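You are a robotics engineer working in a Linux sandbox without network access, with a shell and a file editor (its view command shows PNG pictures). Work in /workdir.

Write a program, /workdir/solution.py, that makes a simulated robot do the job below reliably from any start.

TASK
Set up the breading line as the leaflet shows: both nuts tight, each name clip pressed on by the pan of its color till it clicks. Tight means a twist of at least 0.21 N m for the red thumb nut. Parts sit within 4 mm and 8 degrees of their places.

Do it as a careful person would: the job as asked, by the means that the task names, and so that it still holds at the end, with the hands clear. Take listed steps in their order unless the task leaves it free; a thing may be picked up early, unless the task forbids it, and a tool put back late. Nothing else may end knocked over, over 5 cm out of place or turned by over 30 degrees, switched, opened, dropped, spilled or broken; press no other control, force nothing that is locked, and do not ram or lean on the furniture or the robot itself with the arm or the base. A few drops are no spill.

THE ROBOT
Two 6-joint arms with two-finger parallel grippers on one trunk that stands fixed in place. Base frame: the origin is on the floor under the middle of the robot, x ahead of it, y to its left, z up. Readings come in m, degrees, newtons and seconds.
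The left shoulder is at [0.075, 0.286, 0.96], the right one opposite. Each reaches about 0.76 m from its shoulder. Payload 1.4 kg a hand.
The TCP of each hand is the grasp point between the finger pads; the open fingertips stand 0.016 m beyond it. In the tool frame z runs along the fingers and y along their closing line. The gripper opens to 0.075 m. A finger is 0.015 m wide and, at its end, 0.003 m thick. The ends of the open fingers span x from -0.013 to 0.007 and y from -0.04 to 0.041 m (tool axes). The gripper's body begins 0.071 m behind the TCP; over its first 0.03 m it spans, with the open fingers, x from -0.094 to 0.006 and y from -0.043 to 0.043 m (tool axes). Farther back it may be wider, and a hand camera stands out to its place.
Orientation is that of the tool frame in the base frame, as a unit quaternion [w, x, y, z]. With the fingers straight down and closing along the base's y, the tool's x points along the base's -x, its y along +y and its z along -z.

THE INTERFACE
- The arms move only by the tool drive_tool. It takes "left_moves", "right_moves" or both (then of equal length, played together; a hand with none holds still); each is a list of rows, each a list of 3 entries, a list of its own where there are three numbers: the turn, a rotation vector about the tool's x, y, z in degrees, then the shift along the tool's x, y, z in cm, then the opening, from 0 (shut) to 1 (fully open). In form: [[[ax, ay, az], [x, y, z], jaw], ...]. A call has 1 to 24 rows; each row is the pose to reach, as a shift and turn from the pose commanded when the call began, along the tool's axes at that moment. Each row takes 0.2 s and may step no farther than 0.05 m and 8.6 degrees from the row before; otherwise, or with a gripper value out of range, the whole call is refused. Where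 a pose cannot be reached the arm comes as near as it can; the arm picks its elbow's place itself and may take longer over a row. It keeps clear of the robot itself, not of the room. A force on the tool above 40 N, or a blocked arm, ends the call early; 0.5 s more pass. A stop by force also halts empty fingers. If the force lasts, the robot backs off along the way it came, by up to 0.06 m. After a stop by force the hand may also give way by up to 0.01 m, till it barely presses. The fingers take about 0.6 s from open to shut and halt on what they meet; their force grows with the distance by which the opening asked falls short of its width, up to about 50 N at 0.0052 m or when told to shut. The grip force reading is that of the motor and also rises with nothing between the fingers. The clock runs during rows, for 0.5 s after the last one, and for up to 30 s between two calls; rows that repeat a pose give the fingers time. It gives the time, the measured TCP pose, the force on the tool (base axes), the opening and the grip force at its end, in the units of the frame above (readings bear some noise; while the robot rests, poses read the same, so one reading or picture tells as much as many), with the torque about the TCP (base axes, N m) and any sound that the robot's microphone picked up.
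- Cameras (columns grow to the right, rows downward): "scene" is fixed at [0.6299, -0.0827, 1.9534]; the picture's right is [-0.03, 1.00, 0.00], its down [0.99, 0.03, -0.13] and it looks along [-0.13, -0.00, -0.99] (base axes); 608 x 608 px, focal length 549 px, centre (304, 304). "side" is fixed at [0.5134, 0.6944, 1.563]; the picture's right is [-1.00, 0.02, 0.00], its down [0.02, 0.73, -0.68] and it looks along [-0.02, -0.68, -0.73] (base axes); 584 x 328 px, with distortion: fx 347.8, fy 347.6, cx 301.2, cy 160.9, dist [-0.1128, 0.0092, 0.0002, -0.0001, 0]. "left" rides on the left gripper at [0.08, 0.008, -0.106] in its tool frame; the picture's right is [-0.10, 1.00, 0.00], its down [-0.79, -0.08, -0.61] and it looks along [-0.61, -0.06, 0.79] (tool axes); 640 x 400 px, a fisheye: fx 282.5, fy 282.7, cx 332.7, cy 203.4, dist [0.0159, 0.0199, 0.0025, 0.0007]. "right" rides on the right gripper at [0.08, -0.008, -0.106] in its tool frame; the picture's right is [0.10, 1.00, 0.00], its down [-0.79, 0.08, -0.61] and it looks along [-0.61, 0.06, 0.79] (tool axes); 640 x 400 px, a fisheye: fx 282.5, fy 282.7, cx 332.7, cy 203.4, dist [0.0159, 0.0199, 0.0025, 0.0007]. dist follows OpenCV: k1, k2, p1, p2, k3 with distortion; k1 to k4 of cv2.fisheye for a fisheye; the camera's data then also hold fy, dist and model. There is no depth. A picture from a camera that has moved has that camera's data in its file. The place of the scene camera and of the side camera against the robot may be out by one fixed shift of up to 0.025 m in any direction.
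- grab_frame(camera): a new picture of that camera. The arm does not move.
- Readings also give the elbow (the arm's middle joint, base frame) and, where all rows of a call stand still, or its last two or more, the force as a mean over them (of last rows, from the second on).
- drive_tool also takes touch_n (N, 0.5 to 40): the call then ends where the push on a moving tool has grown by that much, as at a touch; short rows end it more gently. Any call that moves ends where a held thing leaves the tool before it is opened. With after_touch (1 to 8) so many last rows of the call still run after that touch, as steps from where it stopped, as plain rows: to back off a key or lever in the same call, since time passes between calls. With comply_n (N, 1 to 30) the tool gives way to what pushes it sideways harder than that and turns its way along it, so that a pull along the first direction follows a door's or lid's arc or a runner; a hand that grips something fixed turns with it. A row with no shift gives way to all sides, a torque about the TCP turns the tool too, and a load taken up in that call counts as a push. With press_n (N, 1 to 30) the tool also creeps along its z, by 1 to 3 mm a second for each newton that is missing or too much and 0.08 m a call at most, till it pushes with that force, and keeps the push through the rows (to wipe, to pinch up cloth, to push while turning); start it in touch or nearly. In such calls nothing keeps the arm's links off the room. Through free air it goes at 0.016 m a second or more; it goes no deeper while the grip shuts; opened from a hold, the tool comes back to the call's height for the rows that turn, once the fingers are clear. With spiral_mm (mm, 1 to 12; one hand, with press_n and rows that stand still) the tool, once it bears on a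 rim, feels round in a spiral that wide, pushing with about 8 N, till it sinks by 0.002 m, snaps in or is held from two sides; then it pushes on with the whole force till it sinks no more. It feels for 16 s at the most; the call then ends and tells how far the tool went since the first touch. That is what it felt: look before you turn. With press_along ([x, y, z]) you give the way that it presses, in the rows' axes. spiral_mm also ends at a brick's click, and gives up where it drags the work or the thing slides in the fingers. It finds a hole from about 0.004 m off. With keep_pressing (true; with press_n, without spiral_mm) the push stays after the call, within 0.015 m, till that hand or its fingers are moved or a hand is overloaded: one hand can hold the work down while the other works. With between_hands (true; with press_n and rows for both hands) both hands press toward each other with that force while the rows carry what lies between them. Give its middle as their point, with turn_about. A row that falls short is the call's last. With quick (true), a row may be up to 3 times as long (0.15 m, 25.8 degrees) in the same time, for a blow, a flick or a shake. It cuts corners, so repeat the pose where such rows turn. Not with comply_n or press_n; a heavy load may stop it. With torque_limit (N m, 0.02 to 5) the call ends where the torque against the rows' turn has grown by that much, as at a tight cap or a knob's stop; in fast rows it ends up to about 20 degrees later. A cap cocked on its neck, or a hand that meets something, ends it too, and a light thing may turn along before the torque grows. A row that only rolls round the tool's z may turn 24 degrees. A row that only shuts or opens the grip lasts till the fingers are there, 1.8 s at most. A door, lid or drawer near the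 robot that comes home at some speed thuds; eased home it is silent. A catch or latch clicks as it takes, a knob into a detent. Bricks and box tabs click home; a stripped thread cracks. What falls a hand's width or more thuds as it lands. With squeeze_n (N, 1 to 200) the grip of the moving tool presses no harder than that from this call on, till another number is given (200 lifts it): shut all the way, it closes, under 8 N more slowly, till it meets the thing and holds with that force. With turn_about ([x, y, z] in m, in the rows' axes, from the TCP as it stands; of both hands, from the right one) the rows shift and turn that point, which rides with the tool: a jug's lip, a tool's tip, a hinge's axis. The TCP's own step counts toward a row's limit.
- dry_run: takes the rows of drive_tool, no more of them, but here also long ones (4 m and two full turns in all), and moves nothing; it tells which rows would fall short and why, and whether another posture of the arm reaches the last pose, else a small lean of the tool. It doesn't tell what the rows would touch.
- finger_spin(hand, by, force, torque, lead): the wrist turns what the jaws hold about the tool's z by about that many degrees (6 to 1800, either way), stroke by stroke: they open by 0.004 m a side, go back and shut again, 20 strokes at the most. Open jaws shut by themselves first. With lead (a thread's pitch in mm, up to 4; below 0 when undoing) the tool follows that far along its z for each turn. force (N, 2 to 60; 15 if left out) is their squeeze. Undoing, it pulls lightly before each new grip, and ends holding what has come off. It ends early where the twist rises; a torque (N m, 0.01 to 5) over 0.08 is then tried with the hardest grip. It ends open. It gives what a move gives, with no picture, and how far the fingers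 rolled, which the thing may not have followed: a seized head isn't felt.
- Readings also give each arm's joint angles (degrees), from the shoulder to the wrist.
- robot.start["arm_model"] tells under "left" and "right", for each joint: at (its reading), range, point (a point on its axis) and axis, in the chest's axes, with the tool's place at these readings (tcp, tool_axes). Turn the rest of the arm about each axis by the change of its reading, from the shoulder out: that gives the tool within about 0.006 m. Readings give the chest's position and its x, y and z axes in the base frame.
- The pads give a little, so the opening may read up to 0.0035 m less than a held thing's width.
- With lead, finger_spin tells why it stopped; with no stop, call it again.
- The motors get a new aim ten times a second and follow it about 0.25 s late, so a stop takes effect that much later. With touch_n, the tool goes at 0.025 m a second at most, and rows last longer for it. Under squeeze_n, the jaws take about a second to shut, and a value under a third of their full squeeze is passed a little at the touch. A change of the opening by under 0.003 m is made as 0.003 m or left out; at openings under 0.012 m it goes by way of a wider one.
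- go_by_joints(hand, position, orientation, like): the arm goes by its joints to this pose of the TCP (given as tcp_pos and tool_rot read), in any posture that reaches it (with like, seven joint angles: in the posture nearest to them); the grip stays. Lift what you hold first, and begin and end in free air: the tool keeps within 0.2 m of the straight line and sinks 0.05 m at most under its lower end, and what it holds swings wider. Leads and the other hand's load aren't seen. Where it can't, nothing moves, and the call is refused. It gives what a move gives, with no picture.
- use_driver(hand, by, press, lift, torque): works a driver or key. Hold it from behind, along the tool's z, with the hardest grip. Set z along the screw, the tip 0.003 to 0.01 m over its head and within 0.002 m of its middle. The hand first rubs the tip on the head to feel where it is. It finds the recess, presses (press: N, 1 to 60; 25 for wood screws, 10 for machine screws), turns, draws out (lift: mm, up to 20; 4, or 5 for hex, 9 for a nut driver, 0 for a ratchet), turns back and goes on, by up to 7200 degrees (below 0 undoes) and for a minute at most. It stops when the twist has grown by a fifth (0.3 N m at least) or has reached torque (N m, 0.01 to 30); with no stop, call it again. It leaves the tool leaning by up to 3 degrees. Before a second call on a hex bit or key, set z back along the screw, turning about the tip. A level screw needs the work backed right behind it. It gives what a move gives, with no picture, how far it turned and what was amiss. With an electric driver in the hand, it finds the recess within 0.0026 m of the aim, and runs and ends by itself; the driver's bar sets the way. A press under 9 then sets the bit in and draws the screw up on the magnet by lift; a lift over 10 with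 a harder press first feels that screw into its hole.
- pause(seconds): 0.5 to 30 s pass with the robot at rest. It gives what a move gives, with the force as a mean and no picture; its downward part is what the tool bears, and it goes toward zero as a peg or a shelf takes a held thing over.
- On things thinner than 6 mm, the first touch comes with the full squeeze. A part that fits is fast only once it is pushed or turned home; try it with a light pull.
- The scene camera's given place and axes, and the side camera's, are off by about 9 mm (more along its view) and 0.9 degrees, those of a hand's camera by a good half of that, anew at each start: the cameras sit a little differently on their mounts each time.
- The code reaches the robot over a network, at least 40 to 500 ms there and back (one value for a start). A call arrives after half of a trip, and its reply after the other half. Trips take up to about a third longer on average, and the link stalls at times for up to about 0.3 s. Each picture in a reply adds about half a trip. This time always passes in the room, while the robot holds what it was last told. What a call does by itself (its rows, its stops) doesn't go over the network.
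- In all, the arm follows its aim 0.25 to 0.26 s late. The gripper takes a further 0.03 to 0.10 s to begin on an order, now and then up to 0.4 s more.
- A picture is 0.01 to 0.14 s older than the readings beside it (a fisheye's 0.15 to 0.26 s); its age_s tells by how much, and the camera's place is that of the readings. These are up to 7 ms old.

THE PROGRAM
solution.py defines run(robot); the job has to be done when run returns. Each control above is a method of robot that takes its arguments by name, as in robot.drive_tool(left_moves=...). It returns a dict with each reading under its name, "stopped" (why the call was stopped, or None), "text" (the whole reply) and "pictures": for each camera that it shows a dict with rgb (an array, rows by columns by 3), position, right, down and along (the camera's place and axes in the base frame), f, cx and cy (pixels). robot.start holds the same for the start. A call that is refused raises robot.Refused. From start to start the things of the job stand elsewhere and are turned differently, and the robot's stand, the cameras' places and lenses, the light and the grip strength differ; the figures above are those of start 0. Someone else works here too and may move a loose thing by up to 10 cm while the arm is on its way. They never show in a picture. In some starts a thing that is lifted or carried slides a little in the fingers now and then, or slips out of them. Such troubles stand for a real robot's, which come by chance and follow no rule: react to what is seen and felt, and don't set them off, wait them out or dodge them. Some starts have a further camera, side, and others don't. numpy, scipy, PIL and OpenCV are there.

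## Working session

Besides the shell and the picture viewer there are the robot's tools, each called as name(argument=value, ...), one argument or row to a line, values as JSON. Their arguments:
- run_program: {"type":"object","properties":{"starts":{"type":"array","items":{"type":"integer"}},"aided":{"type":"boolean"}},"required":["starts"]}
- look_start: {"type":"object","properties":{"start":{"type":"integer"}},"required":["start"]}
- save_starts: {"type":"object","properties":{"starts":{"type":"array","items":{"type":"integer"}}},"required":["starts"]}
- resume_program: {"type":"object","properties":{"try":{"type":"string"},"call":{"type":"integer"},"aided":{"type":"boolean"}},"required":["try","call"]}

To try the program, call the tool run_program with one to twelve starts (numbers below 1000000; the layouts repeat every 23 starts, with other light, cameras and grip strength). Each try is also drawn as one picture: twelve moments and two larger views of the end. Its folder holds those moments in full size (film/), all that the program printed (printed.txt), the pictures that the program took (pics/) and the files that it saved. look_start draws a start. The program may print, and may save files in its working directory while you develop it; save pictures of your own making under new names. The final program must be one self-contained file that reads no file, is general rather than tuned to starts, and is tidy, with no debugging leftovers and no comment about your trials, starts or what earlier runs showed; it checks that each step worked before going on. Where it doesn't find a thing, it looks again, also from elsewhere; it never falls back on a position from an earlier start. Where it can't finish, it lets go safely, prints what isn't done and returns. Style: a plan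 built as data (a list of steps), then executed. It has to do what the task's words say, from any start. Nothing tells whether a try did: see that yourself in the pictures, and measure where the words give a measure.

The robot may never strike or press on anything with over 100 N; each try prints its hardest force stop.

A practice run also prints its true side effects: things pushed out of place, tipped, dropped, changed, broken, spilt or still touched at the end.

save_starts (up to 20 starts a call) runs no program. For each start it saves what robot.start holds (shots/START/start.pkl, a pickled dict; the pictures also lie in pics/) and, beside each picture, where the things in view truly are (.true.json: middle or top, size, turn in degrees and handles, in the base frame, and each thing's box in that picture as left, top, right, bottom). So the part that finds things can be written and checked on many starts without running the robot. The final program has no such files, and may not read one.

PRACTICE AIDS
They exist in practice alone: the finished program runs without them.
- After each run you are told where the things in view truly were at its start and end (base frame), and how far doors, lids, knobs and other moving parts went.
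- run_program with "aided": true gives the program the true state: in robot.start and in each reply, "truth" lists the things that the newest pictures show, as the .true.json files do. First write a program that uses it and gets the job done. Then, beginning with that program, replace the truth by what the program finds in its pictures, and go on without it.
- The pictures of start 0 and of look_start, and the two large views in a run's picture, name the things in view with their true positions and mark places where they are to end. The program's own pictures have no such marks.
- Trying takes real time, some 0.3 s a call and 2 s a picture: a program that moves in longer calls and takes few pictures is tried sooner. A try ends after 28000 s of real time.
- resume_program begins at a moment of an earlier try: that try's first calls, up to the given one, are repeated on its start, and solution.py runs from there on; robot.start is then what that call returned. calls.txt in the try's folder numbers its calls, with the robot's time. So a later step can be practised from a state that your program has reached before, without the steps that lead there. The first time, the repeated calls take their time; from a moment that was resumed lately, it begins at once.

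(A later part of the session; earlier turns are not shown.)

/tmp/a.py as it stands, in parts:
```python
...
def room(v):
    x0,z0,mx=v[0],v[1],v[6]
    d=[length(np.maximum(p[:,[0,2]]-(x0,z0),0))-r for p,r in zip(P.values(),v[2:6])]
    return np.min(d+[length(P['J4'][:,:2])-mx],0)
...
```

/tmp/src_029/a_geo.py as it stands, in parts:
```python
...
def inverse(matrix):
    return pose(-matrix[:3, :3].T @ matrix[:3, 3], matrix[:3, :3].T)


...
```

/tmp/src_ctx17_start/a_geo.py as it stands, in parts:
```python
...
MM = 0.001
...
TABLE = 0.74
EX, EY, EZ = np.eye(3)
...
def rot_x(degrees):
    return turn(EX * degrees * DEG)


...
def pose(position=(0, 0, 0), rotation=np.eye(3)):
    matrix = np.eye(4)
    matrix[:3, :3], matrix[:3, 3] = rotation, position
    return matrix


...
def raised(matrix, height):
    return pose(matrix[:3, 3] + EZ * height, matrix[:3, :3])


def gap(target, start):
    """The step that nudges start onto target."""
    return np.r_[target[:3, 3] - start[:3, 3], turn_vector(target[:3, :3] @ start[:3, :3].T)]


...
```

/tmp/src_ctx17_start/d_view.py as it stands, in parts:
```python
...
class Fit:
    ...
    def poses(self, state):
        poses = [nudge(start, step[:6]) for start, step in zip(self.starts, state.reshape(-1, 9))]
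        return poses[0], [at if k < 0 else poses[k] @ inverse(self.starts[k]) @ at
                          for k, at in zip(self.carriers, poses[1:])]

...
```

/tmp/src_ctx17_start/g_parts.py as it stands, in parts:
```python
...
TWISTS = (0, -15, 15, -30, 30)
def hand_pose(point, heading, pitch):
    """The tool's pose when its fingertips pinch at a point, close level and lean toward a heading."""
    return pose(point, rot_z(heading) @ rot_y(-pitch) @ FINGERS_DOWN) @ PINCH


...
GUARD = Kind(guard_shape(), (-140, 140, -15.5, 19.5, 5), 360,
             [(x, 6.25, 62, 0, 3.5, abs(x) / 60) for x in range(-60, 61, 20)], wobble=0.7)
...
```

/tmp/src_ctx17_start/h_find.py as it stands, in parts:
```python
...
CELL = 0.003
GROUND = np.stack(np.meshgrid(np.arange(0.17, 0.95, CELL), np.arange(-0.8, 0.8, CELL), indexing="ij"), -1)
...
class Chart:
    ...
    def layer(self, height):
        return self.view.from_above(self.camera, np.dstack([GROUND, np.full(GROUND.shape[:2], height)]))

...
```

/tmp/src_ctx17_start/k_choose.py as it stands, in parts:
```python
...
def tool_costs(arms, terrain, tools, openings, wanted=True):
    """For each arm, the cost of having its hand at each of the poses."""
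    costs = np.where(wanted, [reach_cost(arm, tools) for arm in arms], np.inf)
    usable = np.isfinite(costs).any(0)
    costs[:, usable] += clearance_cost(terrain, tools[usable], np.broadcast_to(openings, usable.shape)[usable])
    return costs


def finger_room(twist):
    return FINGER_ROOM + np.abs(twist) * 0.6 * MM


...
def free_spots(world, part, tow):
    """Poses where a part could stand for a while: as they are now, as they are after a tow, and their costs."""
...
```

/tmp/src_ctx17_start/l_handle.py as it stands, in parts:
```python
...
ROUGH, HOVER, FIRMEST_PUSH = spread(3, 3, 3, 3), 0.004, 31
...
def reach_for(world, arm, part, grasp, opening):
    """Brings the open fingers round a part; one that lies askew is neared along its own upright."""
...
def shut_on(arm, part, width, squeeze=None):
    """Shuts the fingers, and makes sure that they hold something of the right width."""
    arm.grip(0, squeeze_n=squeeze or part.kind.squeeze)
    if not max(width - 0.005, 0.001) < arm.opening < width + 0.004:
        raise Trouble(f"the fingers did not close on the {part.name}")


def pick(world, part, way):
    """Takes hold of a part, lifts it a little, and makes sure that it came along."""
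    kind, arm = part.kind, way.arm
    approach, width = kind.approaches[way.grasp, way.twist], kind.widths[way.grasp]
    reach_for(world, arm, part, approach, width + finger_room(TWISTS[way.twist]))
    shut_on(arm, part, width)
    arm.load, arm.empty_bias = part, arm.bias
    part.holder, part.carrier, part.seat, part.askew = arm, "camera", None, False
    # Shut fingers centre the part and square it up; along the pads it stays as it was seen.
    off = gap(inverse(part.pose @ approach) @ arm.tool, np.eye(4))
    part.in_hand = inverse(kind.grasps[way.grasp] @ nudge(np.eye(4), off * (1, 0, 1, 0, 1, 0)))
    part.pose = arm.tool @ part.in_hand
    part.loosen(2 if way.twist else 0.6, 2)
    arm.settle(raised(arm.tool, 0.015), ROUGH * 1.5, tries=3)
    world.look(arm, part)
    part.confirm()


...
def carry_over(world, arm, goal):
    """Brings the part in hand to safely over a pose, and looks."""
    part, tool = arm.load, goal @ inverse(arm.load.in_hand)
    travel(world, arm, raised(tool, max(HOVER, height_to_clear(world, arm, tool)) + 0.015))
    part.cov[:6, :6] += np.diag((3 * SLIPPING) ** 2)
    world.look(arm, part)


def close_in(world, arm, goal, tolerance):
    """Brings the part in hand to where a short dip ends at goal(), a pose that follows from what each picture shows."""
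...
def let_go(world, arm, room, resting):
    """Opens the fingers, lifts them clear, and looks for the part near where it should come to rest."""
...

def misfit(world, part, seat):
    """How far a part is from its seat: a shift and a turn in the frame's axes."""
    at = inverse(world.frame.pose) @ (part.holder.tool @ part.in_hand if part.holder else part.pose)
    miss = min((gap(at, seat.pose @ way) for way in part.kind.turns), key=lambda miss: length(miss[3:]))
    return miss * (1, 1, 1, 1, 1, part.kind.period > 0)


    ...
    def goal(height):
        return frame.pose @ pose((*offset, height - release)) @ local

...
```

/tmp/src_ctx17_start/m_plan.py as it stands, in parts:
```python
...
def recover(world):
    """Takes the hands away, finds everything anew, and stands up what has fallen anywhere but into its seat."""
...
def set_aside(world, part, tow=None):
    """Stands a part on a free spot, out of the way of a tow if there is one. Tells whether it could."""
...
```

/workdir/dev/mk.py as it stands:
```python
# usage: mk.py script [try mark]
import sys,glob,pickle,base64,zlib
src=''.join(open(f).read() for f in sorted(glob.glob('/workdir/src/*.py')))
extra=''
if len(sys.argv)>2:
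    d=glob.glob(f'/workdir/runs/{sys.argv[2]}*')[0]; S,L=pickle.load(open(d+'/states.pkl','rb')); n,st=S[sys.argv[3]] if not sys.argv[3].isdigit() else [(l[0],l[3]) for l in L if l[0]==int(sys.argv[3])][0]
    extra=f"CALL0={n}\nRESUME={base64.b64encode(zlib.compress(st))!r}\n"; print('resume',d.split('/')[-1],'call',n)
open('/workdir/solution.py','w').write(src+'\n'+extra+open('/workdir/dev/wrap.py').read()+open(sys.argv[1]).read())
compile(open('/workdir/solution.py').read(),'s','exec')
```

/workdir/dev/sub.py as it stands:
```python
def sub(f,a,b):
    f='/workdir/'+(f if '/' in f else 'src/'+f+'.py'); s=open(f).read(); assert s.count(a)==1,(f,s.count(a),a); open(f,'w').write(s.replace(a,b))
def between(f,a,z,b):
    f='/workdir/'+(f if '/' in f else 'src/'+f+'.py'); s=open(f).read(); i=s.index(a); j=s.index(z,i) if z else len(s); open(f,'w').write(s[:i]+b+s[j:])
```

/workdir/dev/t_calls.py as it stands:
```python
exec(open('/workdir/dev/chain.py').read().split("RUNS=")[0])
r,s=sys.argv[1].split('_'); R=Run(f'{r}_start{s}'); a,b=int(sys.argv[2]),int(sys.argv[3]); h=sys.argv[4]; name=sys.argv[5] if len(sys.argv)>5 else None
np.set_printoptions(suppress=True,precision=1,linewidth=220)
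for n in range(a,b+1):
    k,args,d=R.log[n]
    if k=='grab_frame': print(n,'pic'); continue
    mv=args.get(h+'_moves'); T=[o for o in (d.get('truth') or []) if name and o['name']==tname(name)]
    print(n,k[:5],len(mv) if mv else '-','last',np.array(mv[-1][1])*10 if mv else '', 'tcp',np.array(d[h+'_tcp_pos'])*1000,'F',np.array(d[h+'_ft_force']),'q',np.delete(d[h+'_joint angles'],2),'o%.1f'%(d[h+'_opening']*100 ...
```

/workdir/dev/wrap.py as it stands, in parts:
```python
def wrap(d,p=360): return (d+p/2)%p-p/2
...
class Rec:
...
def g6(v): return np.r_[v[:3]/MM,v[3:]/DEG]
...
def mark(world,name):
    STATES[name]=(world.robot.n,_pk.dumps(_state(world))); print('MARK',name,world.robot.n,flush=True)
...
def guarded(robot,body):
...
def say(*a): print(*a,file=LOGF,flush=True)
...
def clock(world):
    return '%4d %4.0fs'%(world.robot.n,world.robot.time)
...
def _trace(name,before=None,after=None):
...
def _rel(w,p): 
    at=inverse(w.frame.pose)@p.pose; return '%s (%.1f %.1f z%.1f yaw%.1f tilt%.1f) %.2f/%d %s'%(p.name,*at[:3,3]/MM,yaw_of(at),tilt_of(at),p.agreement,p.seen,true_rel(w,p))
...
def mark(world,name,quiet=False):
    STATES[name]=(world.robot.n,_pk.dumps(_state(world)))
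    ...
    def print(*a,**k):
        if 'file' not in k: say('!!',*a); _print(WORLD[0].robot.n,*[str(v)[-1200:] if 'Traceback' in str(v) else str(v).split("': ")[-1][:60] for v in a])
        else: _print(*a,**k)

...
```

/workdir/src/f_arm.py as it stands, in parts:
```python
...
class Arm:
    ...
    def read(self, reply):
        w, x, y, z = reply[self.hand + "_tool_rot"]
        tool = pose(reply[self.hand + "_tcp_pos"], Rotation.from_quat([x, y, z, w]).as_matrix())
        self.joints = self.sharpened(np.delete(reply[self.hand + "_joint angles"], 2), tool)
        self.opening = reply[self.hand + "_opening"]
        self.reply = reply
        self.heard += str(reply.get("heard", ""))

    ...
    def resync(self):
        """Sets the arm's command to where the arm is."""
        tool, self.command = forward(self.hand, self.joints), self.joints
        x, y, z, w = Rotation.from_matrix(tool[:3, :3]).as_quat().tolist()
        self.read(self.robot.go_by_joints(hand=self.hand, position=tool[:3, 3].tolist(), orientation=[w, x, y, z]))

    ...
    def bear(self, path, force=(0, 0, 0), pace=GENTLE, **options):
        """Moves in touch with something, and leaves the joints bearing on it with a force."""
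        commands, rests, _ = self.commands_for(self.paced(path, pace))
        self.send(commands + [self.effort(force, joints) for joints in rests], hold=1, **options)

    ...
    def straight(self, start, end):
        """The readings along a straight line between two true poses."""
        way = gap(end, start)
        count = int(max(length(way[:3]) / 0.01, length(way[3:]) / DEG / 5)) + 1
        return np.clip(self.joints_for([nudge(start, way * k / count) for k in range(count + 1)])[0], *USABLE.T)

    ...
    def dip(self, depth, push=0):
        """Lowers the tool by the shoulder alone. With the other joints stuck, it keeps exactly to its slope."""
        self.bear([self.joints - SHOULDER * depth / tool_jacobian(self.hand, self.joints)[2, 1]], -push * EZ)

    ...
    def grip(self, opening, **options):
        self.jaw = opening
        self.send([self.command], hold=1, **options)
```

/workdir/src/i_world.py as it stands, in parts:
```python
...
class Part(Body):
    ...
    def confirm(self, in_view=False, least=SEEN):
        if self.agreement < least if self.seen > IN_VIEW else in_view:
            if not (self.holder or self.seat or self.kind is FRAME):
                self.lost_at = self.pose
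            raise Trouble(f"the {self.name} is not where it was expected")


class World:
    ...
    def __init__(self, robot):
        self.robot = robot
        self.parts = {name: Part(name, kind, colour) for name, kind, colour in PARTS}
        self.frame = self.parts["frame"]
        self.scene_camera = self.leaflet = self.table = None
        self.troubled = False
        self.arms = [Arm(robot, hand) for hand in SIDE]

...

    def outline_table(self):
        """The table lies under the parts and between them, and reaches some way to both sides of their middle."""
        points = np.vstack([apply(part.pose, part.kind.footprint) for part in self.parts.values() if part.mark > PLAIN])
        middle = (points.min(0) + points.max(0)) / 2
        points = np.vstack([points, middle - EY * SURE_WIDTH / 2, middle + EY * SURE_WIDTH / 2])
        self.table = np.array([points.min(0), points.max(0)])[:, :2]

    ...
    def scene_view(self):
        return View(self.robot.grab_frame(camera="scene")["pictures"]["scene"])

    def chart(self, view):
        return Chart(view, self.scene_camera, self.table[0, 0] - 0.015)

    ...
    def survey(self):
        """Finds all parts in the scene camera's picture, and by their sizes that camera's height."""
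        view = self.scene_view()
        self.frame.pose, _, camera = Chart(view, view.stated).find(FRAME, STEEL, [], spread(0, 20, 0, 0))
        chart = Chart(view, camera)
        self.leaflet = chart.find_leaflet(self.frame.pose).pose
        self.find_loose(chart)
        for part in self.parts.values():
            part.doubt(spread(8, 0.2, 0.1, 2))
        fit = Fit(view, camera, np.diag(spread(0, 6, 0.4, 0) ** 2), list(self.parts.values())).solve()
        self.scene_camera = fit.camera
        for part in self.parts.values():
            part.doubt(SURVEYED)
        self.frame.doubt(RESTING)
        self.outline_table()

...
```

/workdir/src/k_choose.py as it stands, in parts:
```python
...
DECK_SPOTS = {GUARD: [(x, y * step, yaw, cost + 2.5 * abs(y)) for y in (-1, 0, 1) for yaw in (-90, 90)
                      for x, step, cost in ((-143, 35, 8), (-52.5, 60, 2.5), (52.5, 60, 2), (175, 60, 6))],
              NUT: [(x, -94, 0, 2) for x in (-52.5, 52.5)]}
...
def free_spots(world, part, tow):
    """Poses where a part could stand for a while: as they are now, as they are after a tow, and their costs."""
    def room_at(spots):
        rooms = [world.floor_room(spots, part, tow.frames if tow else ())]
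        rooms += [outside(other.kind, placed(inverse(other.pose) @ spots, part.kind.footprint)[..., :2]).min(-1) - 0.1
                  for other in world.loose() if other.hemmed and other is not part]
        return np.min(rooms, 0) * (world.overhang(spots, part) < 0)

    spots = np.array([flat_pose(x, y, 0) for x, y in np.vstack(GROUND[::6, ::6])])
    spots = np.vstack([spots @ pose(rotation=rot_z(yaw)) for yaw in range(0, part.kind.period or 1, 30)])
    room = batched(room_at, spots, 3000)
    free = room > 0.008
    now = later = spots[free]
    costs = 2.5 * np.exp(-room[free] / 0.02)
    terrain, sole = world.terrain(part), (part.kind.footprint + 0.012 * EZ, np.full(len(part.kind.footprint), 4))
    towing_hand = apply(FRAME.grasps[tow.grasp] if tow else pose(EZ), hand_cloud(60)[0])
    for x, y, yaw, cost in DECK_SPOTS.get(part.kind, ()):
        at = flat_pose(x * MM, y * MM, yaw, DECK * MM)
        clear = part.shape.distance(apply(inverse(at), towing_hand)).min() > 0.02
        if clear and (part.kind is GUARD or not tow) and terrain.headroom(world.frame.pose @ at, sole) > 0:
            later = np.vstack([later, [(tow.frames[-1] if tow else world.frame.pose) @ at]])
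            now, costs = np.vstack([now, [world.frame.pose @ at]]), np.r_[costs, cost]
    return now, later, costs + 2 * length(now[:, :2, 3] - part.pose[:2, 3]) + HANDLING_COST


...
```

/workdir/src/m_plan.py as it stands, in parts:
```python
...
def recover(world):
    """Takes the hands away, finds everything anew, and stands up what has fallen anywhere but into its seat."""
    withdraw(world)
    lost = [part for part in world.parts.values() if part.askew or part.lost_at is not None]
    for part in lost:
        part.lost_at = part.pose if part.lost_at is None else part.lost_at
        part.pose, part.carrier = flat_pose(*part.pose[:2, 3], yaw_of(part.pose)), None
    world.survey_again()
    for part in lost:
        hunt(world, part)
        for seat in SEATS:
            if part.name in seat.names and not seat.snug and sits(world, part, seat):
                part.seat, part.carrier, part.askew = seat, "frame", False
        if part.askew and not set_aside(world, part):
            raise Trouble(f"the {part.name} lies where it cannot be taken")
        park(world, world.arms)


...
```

```bash
cd /workdir && ls runs/063_start1013 runs/063_start1013/* | head -40; cat runs/063_start1013/printed.txt | tail -8; tail -2 runs/063_start1013/calls.txt; sed -n 262,290p runs/057_start1013/calls.txt | tr '\n' ';'; cat dev/peek2.py; sed -n 1,110p src/d_view.py
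```

```text
runs/063_start1013/calls.txt
runs/063_start1013/film.png
runs/063_start1013/printed.txt
runs/063_start1013/solution.py

runs/063_start1013:
calls.txt
film
film.png
pics
printed.txt
solution.py

runs/063_start1013/film:
00_612s.png
01_612s.png
02_612s.png
03_612s.png
04_612s.png
05_612s.png
06_621s.png
07_621s.png
08_621s.png
09_621s.png
10_621s.png
11_621s.png

runs/063_start1013/pics:
294_left.json
294_left.png
612.8 [35.1, 69.5, 0.0, 15.1, 62.5, 77.4, -21.4] [0.5401, -0.0629, 0.912] [-1.5, 1.0, 1.0]
613.9 [35.1, 69.5, 0.0, 15.1, 62.5, 77.4, -21.4] [0.5401, -0.063, 0.9119] [-0.9, 1.8, 1.0]
615.0 [35.1, 69.5, 0.0, 15.0, 62.5, 77.4, -21.4] [0.5401, -0.063, 0.9119] [-1.7, 1.3, 1.9]
616.1 [35.1, 69.5, 0.0, 15.0, 62.5, 77.4, -21.4] [0.5401, -0.063, 0.9119] [-0.6, 1.1, 2.0]
617.2 [35.1, 69.5, 0.0, 15.0, 62.5, 77.4, -21.4] [0.5401, -0.0631, 0.9119] [-1.5, 1.2, 1.7]
618.3 [35.1, 69.5, 0.0, 15.0, 62.5, 77.4, -21.4] [0.5401, -0.0631, 0.9119] [-1.7, 1.3, 0.8]
619.4 [35.1, 69.6, 0.0, 15.0, 62.5, 77.4, -21.4] [0.5402, -0.0631, 0.9119] [0.2, 0.9, 0.7]
620.5 [35.1, 69.6, 0.0, 14.9, 62.5, 77.4, -21.4] [0.5402, -0.0631, 0.9118] [-1.2, 1.0, 0.8]
261 619.4 s pause
262 620.5 s pause
262 643.3 s drive_tool;263 643.4 s grab_frame;264 648.0 s drive_tool;265 649.1 s go_by_joints;266 655.4 s drive_tool;267 656.4 s go_by_joints;268 657.8 s drive_tool;269 658.8 s drive_tool;270 662.1 s drive_tool;271 667.6 s drive_tool;272 670.8 s drive_tool;273 670.9 s grab_frame;274 677.5 s grab_frame;275 684.2 s drive_tool;276 685.4 s drive_tool;277 685.5 s grab_frame;278 698.0 s drive_tool;279 698.1 s grab_frame;280 713.9 s drive_tool;281 714.0 s grab_frame;282 732.6 s drive_tool;283 732.8 s grab_frame;284 754.7 s drive_tool;285 754.8 s grab_frame;286 776.9 s drive_tool;287 777.9 s drive_tool;288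 780.4 s drive_tool;289 785.9 s drive_tool;290 787.7 s drive_tool;def run(robot):
    for k in range(8):
        r=robot.pause(seconds=0.5); print(r['time_s'],r['left_joint angles'],r['left_tcp_pos'],r['left_ft_force'])
# ---------------------------------------------------------------- pictures and fitting shapes to them

EDGE_CONTRAST = 3.0
NEAR, NEAR_AND_FAR = (1,), (1, 3)


class View:
    """One picture with its camera's lens and stated pose."""

    def __init__(self, picture):
        self.rgb = np.ascontiguousarray(picture["rgb"])
        u, _, vt = np.linalg.svd(np.array([picture["right"], picture["down"], picture["along"]]).T)
        self.stated = pose(picture["position"], u @ vt)
        self.focal = np.array([picture["f"], picture.get("fy", picture["f"])])
        self.centre = np.array([picture["cx"], picture["cy"]])
        self.dist = picture.get("dist")
        self.fisheye = picture.get("model") == "fisheye"
        self.smooth = cv2.GaussianBlur(self.rgb.astype(np.float32), (0, 0), 0.6)
        self.usable = np.zeros(self.rgb.shape[:2], np.uint8)
        self.usable[3:-3, 3:-3] = 1
        if self.fisheye:
            lit = (cv2.blur(self.smooth.max(-1), (5, 5)) > 14).astype(np.uint8)
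            self.usable &= cv2.erode(lit, np.ones((7, 7), np.uint8))

    def project(self, points):
        """The pixels of points given in the camera's axes."""
        plane, depth = points[..., :2], points[..., 2:]
        if self.fisheye:
            radius = length(plane)[..., None] + 1e-12
            angle = np.arctan2(radius, depth)
            plane = plane / radius * angle * np.polyval([*self.dist[3::-1], 1], np.minimum(angle, 1.6) ** 2)
        else:
            plane = plane / np.maximum(depth, 1e-3)
            if self.dist is not None:
                square = np.minimum((plane ** 2).sum(-1, keepdims=True), 2.0)
                plane = plane * (1 + square * (self.dist[0] + square * self.dist[1]))
        return self.centre + self.focal * plane

    def shows(self, pixels):
        height, width = self.usable.shape
        column, row = np.clip(pixels + 0.5, 0, (width - 1, height - 1)).astype(int).T
        return self.usable[row, column].T > 0

    def sample(self, pixels):
        pixels = pixels.astype(np.float32)
        return cv2.remap(self.smooth, pixels[..., 0], pixels[..., 1], cv2.INTER_CUBIC,
                         borderMode=cv2.BORDER_REPLICATE)

    def from_above(self, camera, grid):
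        """The picture's colours at a grid of points, and where it shows them."""
        points = apply(inverse(camera), grid)
        pixels = self.project(points)
        return self.sample(pixels), self.shows(pixels) & (points[..., 2] > 0)

    def edge_profiles(self, pixels, normals, reach):
        """Offsets along each normal, and the strength (0 to 1) of an edge across it at each offset."""
        offsets = np.arange(-reach - 1, reach + 1.1, 0.5)
        line = pixels[:, None] + offsets[None, :, None] * normals[:, None]
        along = (normals[:, ::-1] * (1, -1))[:, None]
        colour = sum(self.sample(line + k * along) for k in (-2, -1, 0, 1, 2)) / 5
        slope = length(colour[:, 4:] - colour[:, :-4]) + length(colour[:, 3:-1] - colour[:, 1:-3])
        contrast = slope / np.sqrt(colour[:, 2:-2].mean(-1).clip(0) + 20)
        return offsets[2:-2], contrast ** 2 / (contrast ** 2 + EDGE_CONTRAST ** 2)


class Body:
    """A shape at a pose, with the doubt about that pose. It may ride on another body or on the camera.
    Rounded edges make a thing look a little smaller or larger than it is; its stretch takes that up."""

    def __init__(self, name, shape, at, spread, carrier=None):
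        self.name, self.shape, self.pose, self.carrier = name, shape, at, carrier
        self.stretch, self.cov = np.zeros(3), np.zeros((9, 9))
        self.doubt(spread)
        self.seen = self.matched = 0.0

    def doubt(self, deviations):
        """Sets the doubt about the pose, from standard deviations or a covariance."""
        self.cov[:6], self.cov[:, :6] = 0, 0
        self.cov[:6, :6] = np.diag(deviations ** 2) if deviations.ndim == 1 else deviations

    def move_to(self, at):
        """Sets the pose; the doubt about it turns along."""
        turned = at[:3, :3] @ self.pose[:3, :3].T
        turned = block_diag(turned, turned, np.eye(3))
        self.pose, self.cov = at, turned @ self.cov @ turned.T

    @property
    def agreement(self):
        return self.matched / max(self.seen, 1e-6)


def spread(shift, height, tilt, yaw):
    """Standard deviations of a pose, from mm and degrees."""
    return np.array([shift * MM, shift * MM, height * MM, tilt * DEG, tilt * DEG, yaw * DEG])


class Fit:
    """Moves a camera and bodies, within their covariances, till the bodies' edges lie on the picture's.
    Screens are further bodies that only hide what lies behind them."""

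    def __init__(self, view, camera, camera_cov, bodies, screens=()):
        self.view, self.bodies, self.screens = view, bodies, screens
        self.starts = [camera] + [body.pose for body in bodies]
        names = ["camera"] + [body.name for body in bodies]
        self.carriers = np.array([names.index(body.carrier) if body.carrier in names else -1 for body in bodies])
        self.prior = block_diag(camera_cov, np.zeros((3, 3)), *[body.cov for body in bodies])
        self.prior += 1e-14 * np.eye(len(self.prior))
        self.stiffness = inverse(self.prior)
        self.state = np.zeros(len(self.prior))
        self.cov = self.prior
```

View /workdir/runs/057_start1013/film.png

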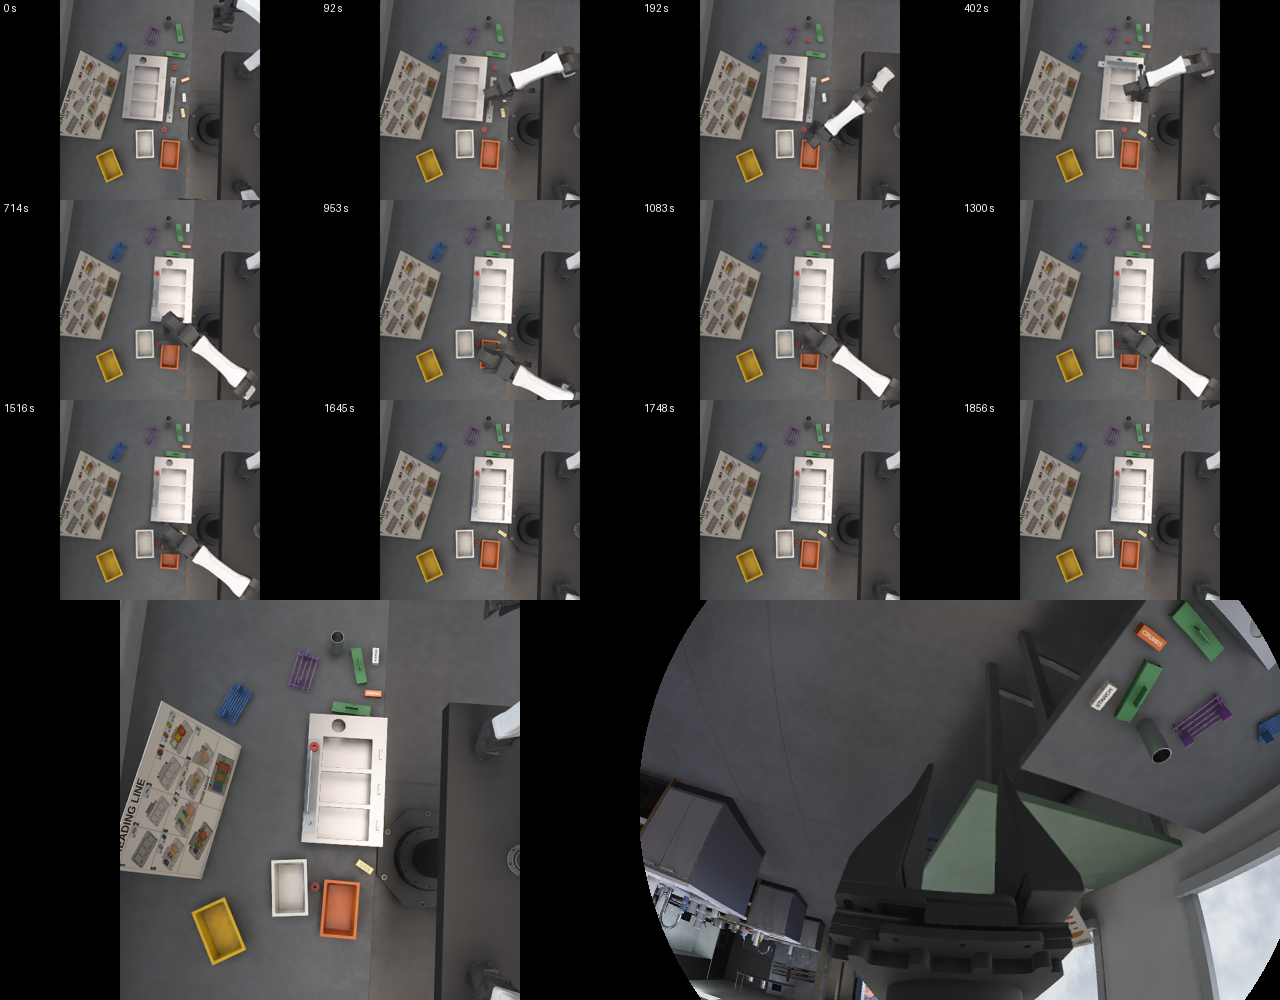

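```bash
cd /workdir && export OMP_NUM_THREADS=1 OPENBLAS_NUM_THREADS=1; python - <<'E'
exec(open('/workdir/dev/sub.py').read())
between('l_handle','def pick(world, part, way):','    shut_on(arm, part, width)\n    arm.load','''def pick(world, arm, part, approaches, width, twist=0):
    """Takes hold of a part, lifts it a little, and makes sure that it came along.
    The first of the approaches is square to the part; the others go with TWISTS."""
    reach_for(world, arm, part, approaches[twist], width + finger_room(TWISTS[twist]))
''')
sub('l_handle','''inverse(part.pose @ approach) @ arm.tool''','''inverse(part.pose @ approaches[twist]) @ arm.tool''')
sub('l_handle','''inverse(kind.grasps[way.grasp] @ nudge''','''inverse(approaches[0] @ nudge''')
sub('l_handle','''2 if way.twist else 0.6''','''2 if twist else 0.6''')
sub('m_plan','''        pick(world, part, way)
''','''        pick(world, way.arm, part, part.kind.approaches[way.grasp], part.kind.widths[way.grasp], way.twist)
''')
sub('l_handle','''def misfit(world, part, seat):''','''def stand_up(world, guard):
    """Takes the toppled guard by the upper edge of its foot, and tips it about the lower edge, on a free spot,
    till it falls upright. Tells whether it could."""
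    side, middle = np.sign(guard.pose[2, 1]), GUARD.outline[1].mean()
    upper, lower = pose((0, middle + 0.016 * side, 0.0025), rot_x(-90 * side)), pose((0, middle - 0.0175 * side, 0))
    ways = list(itertools.product(range(-75, 76, 25), (0, 180), (-10, 0, 10, 20, 28)))
    grasps = upper @ np.array([hand_pose(EX * x * MM, heading, pitch) for x, heading, pitch in ways])
    tipped, terrain = lower @ pose(rotation=rot_x(28 * side)) @ inverse(lower), world.terrain(guard)
    spots, _, costs = free_spots(world, guard, None)
    spots, costs = spots[costs.argsort()[:600]], np.sort(costs)[:600]
    costs += tool_costs(world.arms, terrain, spots[:, None] @ GUARD.grasps[GUARD.costs < 0.8], 0.016).min((0, 2))
    picks = tool_costs(world.arms, terrain, guard.pose @ grasps, 0.017)[:, None] + np.abs(ways)[:, 0] / 30
    puts = tool_costs(world.arms, terrain, spots[:, None] @ tipped @ grasps, 0.013, np.isfinite(picks))
    costs = picks + puts + costs[:, None]
    if not np.isfinite(costs).any():
        return False
    hand, spot, grasp = np.unravel_index(costs.argmin(), costs.shape)
    arm, goal, guard.refuge = world.arms[hand], spots[spot] @ tipped, guard.pose
    pick(world, arm, guard, [grasps[grasp]], 0.005)
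    carry_over(world, arm, raised(goal, 0.003))
    close_in(world, arm, lambda: raised(goal, 0.003), ROUGH)
    arm.dip(guard.pose[2, 3] - goal[2, 3] + 0.002, push=2)
    arm.grip(0.013)
    arm.bear(arm.straight(arm.tool, arm.tool @ pose(-0.03 * EZ))[1:])
    let_go(world, arm, 0, spots[spot])
    guard.confirm()
    return True


def misfit(world, part, seat):''')
sub('m_plan','''        if part.askew and not set_aside(world, part):
''','''        if part.askew and not (set_aside(world, part) or part.kind is GUARD and stand_up(world, part)):
''')
sub('k_choose','''((-143, 35, 8), (-52.5, 60, 2.5), (52.5, 60, 2), (175, 60, 6))''','''((-143, 35, 16), (-52.5, 60, 10.5), (52.5, 60, 10), (175, 60, 14))''')
sub('k_choose','''    costs = 2.5 * np.exp(-room[free] / 0.02)
''','''    costs = 2.5 * np.exp(-room[free] / 0.02) + world.remoteness(now)
''')
sub('i_world','''    def outline_table(self):''','''    def remoteness(self, poses):
        """A cost for places near the table's ends, or out of the scene camera's sight."""
        to_end = np.abs(poses[:, 1, 3, None] - self.table[:, 1]).min(1)
        cells = ((poses[:, :2, 3] - GROUND[0, 0]) / CELL).round().astype(int)
        return 2 * np.exp(-to_end / 0.06) + 3 * ~self.in_sight[cells[:, 0], cells[:, 1]]

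    def outline_table(self):''')
sub('i_world','''self.scene_camera = self.leaflet = self.table = None''','''self.scene_camera = self.in_sight = self.leaflet = self.table = None''')
sub('i_world','''        self.scene_camera = fit.camera
''','''        self.scene_camera = fit.camera
        self.in_sight = gaussian_filter(chart.layer(TABLE)[1] * 1.0, 0.04 / CELL) > 0.9
''')
E
grep -n "def pick" -A18 src/l_handle.py; head -30 src/a_geo.py; grep -n "_trace('pick'" dev/wrap.py | cut -c1-50
```

```text
84:def pick(world, arm, part, approaches, width, twist=0):
85-    """Takes hold of a part, lifts it a little, and makes sure that it came along.
86-    The first of the approaches is square to the part; the others go with TWISTS."""
87-    reach_for(world, arm, part, approaches[twist], width + finger_room(TWISTS[twist]))
88-    shut_on(arm, part, width)
89-    arm.load, arm.empty_bias = part, arm.bias
90-    part.holder, part.carrier, part.seat, part.askew = arm, "camera", None, False
91-    # Shut fingers centre the part and square it up; along the pads it stays as it was seen.
92-    off = gap(inverse(part.pose @ approaches[twist]) @ arm.tool, np.eye(4))
93-    part.in_hand = inverse(approaches[0] @ nudge(np.eye(4), off * (1, 0, 1, 0, 1, 0)))
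94-    part.pose = arm.tool @ part.in_hand
95-    part.loosen(2 if twist else 0.6, 2)
96-    arm.settle(raised(arm.tool, 0.015), ROUGH * 1.5, tries=3)
97-    world.look(arm, part)
98-    part.confirm()
99-
100-
101-def draw_nearer(world, part):
102-    """Draws a part that is beyond grasp some way nearer under the shut fingertips, if they can get onto it.
"""Sets up the breading line as its leaflet shows, with two soft arms and their cameras."""
import collections
import copy
import functools
import itertools

import cv2
import numpy as np
from numpy.linalg import inv as inverse
from scipy.linalg import block_diag
from scipy.ndimage import gaussian_filter
from scipy.spatial.transform import Rotation

MM = 0.001
DEG = np.pi / 180
TABLE = 0.74
EX, EY, EZ = np.eye(3)


# ---------------------------------------------------------------- geometry

def turn(vector):
    """The rotation matrix of a rotation vector in radians."""
    return cv2.Rodrigues(np.asarray(vector, float))[0]


def turn_vector(matrix):
    return Rotation.from_matrix(matrix).as_rotvec()


112:    _trace('pick',None,lambda r,w,p,way:'open 
```

```bash
cd /workdir && export OMP_NUM_THREADS=1 OPENBLAS_NUM_THREADS=1; python - <<'E'
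s=open('dev/wrap.py').read()
import re
i=s.index("    _trace('pick'"); j=s.index('\n',i)
s=s[:i]+"    _trace('pick',None,lambda r,w,a,p,ap,*k:'open %.1f off %s %.2f/%d'%(a.opening/MM,g6(gap(inverse(p.in_hand),ap[0])),p.agreement,p.seen)); _trace('stand_up',lambda w,p:(FOCUS.__setitem__(0,p),mark(w,'m%d'%w.robot.n),'')[2],lambda r,w,p:'%s %s'%(r,_rel(w,p)))"+s[j:]
open('dev/wrap.py','w').write(s)
E
cat > dev/relost.py <<'E'
def body(world):
    for a in world.arms: a.read(world.robot.pause(seconds=.5)); a.jaw=max(a.opening,.02); a.load=None; a.resync()
    if getattr(world,'in_sight',None) is None:
        world.in_sight=gaussian_filter(world.chart(world.scene_view()).layer(TABLE)[1]*1.,0.04/CELL)>.9
        m=world.table[:,1].mean(); world.table[:,1]=m-.58,m+.58
    p=world.parts[NAME]; p.holder=p.carrier=None; p.pose=p.lost_at=AT(p)
    world.troubled=True
    for k in range(TRIES):
        try: recover(world); break
        except Trouble as t: print(t)
    AFTER(world)
    say(clock(world),'end')
def run(robot): guarded(robot,body)
E
(cat dev/relost.py; echo "NAME='guard'; AT=lambda p: raised(p.pose,.05); TRIES=2; AFTER=lambda w:None") > /tmp/r1.py; python dev/mk.py /tmp/r1.py 058_start1014 m24
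```

```text
resume 058_start1014 call 24
```

resume_program(
  try="057_start1014",
  call=67,
  aided=true,
)

```text
start 1014: the program ran to its end; ended at 592 s after 61 calls; force stops 0; side effects: none; picture: runs/064_start1014/film.png
truly, at the start (base frame, m): breading frame middle [0.667, 0.012, 0.778], turned -87.0 degrees; white breading pan middle [0.594, 0.389, 0.765], turned 1.0 degrees; yellow breading pan middle [0.789, 0.372, 0.765], turned -112.0 degrees; orange breading pan middle [0.46, 0.376, 0.765], turned -177.0 degrees; sifting grid middle [0.689, -0.257, 0.761], turned 94.0 degrees; draining grid middle [0.546, -0.282, 0.761], turned 21.0 degrees; drip bridge middle [0.474, -0.441, 0.755], turned -163.0 degrees; drip bridge middle [0.46, -0.25, 0.755], turned -1.0 degrees; fork cup middle [0.77, -0.384, 0.782], turned -160.0 degrees; splash guard middle [0.494, 0.053, 0.777], turned 92.0 degrees; starch name clip middle [0.424, 0.104, 0.747], turned -44.0 degrees; egg name clip middle [0.423, 0.171, 0.747], turned -71.0 degrees; crumbs name clip middle [0.42, 0.017, 0.747], turned -54.0 degrees; red thumb nut middle [0.547, 0.254, 0.748], turned -79.0 degrees; red thumb nut middle [0.502, -0.154, 0.748], turned -153.0 degrees
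truly, at the end (base frame, m): breading frame middle [0.667, 0.012, 0.778], turned -87.0 degrees; white breading pan middle [0.594, 0.389, 0.765], turned 1.0 degrees; yellow breading pan middle [0.789, 0.372, 0.765], turned -112.0 degrees; orange breading pan middle [0.46, 0.376, 0.765], turned -177.0 degrees; sifting grid middle [0.689, -0.257, 0.761], turned 94.0 degrees; draining grid middle [0.546, -0.282, 0.761], turned 21.0 degrees; drip bridge middle [0.474, -0.441, 0.755], turned -163.0 degrees; drip bridge middle [0.46, -0.25, 0.755], turned -1.0 degrees; fork cup middle [0.77, -0.384, 0.782], turned -160.0 degrees; splash guard middle [0.462, 0.025, 0.76], turned 90.0 degrees; starch name clip middle [0.423, 0.104, 0.747], turned -45.0 degrees; egg name clip middle [0.423, 0.171, 0.747], turned -71.0 degrees; crumbs name clip middle [0.42, 0.017, 0.747], turned -54.0 degrees; red thumb nut middle [0.547, 0.254, 0.748], turned -79.0 degrees; red thumb nut middle [0.415, -0.12, 0.748], turned -138.0 degrees
44 the guard is not where it was expected
85 the fingers did not close on the guard
```

```bash
cd /workdir && cut -c1-200 runs/064_start1014/trace.txt; cat dev/fv.py
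```

```text
  29  235s recover 
  30  235s hunt guard
  31  235s    lay guard (-50 -264 z36 yaw177 tilt0)
             look 34 [-0.2  0.3 -0.4  0.2  0.  -0. ] frame 0.46/194 guard 0.74/146
  34  268s   look_down_on -> 
  34  268s    lay guard (6 -219 z15 yaw2 tilt98)
             look 36 [-0.8  0.8 -0.4  0.1  0.1 -0.2] frame 0.59/483 guard 0.74/146
  36  290s   look_down_on -> 
  36  290s    lay guard (7 -221 z17 yaw3 tilt92)
  36  290s    lay guard (6 -223 z18 yaw2 tilt101)
  36  290s   hunt -> guard (6 -223 z18 yaw2 tilt101) TRUE(6 -223 z21 yaw-179 tilt87)
  36  290s stand_up 
             look 38 [ 0.6  2.2 -0.5  0.3  0.3  0. ] frame 0.70/590 guard 0.73/159
             look 40 [-0.1  1.3 -0.3  0.2  0.2 -0. ] frame 0.69/561 guard 0.78/148
             look 42 [ 0.1  0.5  0.2  0.1  0.3 -0.1] frame 0.67/526 guard 0.75/153
             look 44 [-1.2 -1.8  0.1  0.2  0.2 -0. ] frame 0.68/544 guard 0.17/250
!! the guard is not where it was expected
  44  338s recover 
  50  353s hunt guard
  51  353s    lay guard (5 -182 z36 yaw1 tilt0)
             look 54 [-0.7  0.1 -0.3  0.2 -0.1 -0.1] frame 0.55/400 guard 0.17/250
  54  385s   look_down_on -> 
  54  385s    lay guard (5 -198 z12 yaw-3 tilt98)
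             look 56 [-0.2  0.3  0.3  0.  -0.  -0.2] frame 0.60/515 guard 0.17/250
  56  403s   look_down_on -> 
  56  403s    lay guard (6 -205 z29 yaw-3 tilt121)
             look 61 [-1.3  1.6  0.4 -0.1  0.2  0. ] frame 0.60/503 guard 0.17/250
  61  440s   look_down_on -> 
  61  440s    lay guard (10 -206 z29 yaw-3 tilt121)
             look 66 [-0.2 -0.4 -0.   0.  -0.1 -0.1] frame 0.58/493 guard 0.17/250
  66  482s   look_down_on -> 
  66  482s    lay guard (6 -210 z36 yaw177 tilt121)
             look 68 [ 0.3  0.2 -1.   0.1 -0.1  0.1] frame 0.60/472 guard 0.17/250
  68  514s   look_down_on -> 
  68  514s    lay guard (4 -207 z31 yaw177 tilt121)
  68  514s    lay guard (5 -206 z26 yaw178 tilt127)
  68  514s   hunt -> guard (5 -206 z26 yaw178 tilt127) TRUE(4 -203 z20 yaw177 tilt87)
  68  514s stand_up 
             look 73 [-3.2 -2.2 -1.4 -0.3  0.5  0.2] frame 0.72/509 guard 0.72/160
             look 75 [ 0.8 -1.   0.1 -0.4  0.4  0.2] frame 0.72/553 guard 0.63/198
             look 80 [-0.6 -0.1 -1.9 -0.3  0.1  0.1] frame 0.70/584 guard 0.66/115
             look 83 [-0.6  0.2 -1.7 -0.2 -0.1  0.1] frame 0.70/577 guard 0.64/201
!! the fingers did not close on the guard
  85  592s end
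# fv.py ncols scale [crop x0,y0,x1,y1|-] run:n run:n ...
import sys,glob,cv2,numpy as np
nc,sc,crop=int(sys.argv[1]),float(sys.argv[2]),sys.argv[3]; ims=[]
for a in sys.argv[4:]:
    if ':' in a: run,a=a.split(':'); r,s=run.split('_') if '_' in run else (run,'')
    d=glob.glob(f'/workdir/runs/{r}_start{s or "*"}')[0]; a=max(n for n in (int(f[-8:-4]) for f in glob.glob(d+'/fit/*.jpg')) if n<=int(a)); im=cv2.imread(f'{d}/fit/{a:04d}.jpg')
    if crop!='-': x0,y0,x1,y1=map(int,crop.split(',')); im=im[y0:y1,x0:x1]
    im=cv2.resize(im,None,fx=sc,fy=sc,interpolation=cv2.INTER_AREA); cv2.putText(im,f'{s}:{a}',(4,16),0,.55,(0,255,255),2); ims.append(im)
while len(ims)%nc: ims.append(ims[0]*0)
cv2.imwrite('/workdir/v/a.png',np.vstack([np.hstack(ims[i:i+nc]) for i in range(0,len(ims),nc)]))
```

```bash
cd /workdir && python dev/fv.py 2 0.85 150,0,1150,700 064_1014:38 42 44 75; python dev/t_calls.py 064_1014 80 88 right guard | cut -c1-250;  python dev/t_calls.py 064_1014 80 88 left guard | cut -c1-250
```

```text
80 drive - last  tcp [ 132.8 -569.4 1063.7] F [ 0.1  0.1 -0.5] q [-74.8  -0.5  85.1  79.6  90.1  -0.2] o0.0  [442.  22. 761.] 94 87
81 pic
82 drive - last  tcp [ 132.8 -569.4 1063.7] F [-0.7  0.3  0.6] q [-74.8  -0.5  85.1  79.6  90.1  -0.2] o0.0  [442.  22. 761.] 94 87
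83 pic
84 drive - last  tcp [ 132.8 -569.4 1063.7] F [0.2 0.4 0. ] q [-74.8  -0.5  85.1  79.6  90.1  -0.2] o0.0  [442.  22. 761.] 94 87
85 pic
86 drive - last  tcp [ 132.8 -569.4 1063.7] F [ 0.1 -0.9  0. ] q [-74.8  -0.5  85.1  79.6  90.1  -0.2] o0.0  [454.  25. 760.] 90 86
87 pic
88 drive - last  tcp [ 132.8 -569.4 1063.7] F [0.3 0.9 1. ] q [-74.8  -0.5  85.1  79.6  90.1  -0.2] o0.0  [454.  25. 760.] 90 86
80 drive 22 last [-19.8 -76.  156. ] tcp [450.7  21.1 822.5] F [-1.5  0.8 -0.1] q [ 39.2  43.4  81.4  38.1  89.3 -48. ] o17.6  [442.  22. 761.] 94 87
81 pic
82 drive 9 last [-0.9 -2.2 10.2] tcp [449.4  18.  811.2] F [-0.6  1.3 -1. ] q [ 38.9  45.4  80.2  38.4  87.4 -47.9] o17.6  [442.  22. 761.] 94 87
83 pic
84 drive 11 last [ 4.  -2.7 18.7] tcp [451.   17.1 792.4] F [-0.8  0.  -0.3] q [ 39.   47.1  81.9  34.5  87.9 -47.8] o17.6  [442.  22. 761.] 94 87
85 pic
86 drive 12 last [ 1.1 21.8  1.2] tcp [472.3  19.5 793.3] F [ 1.2 -1.9 -0.4] q [ 37.2  50.7  74.8  38.4  87.5 -49.4] o17.6  [454.  25. 760.] 90 86
87 pic
88 drive 4 last [ 1.3 -0.7  1.2] tcp [472.1  19.3 793.3] F [ 0.5 -0.1 -0.7] q [ 37.3  50.7  74.8  38.4  87.6 -49.4] o17.6  [454.  25. 760.] 90 86
```

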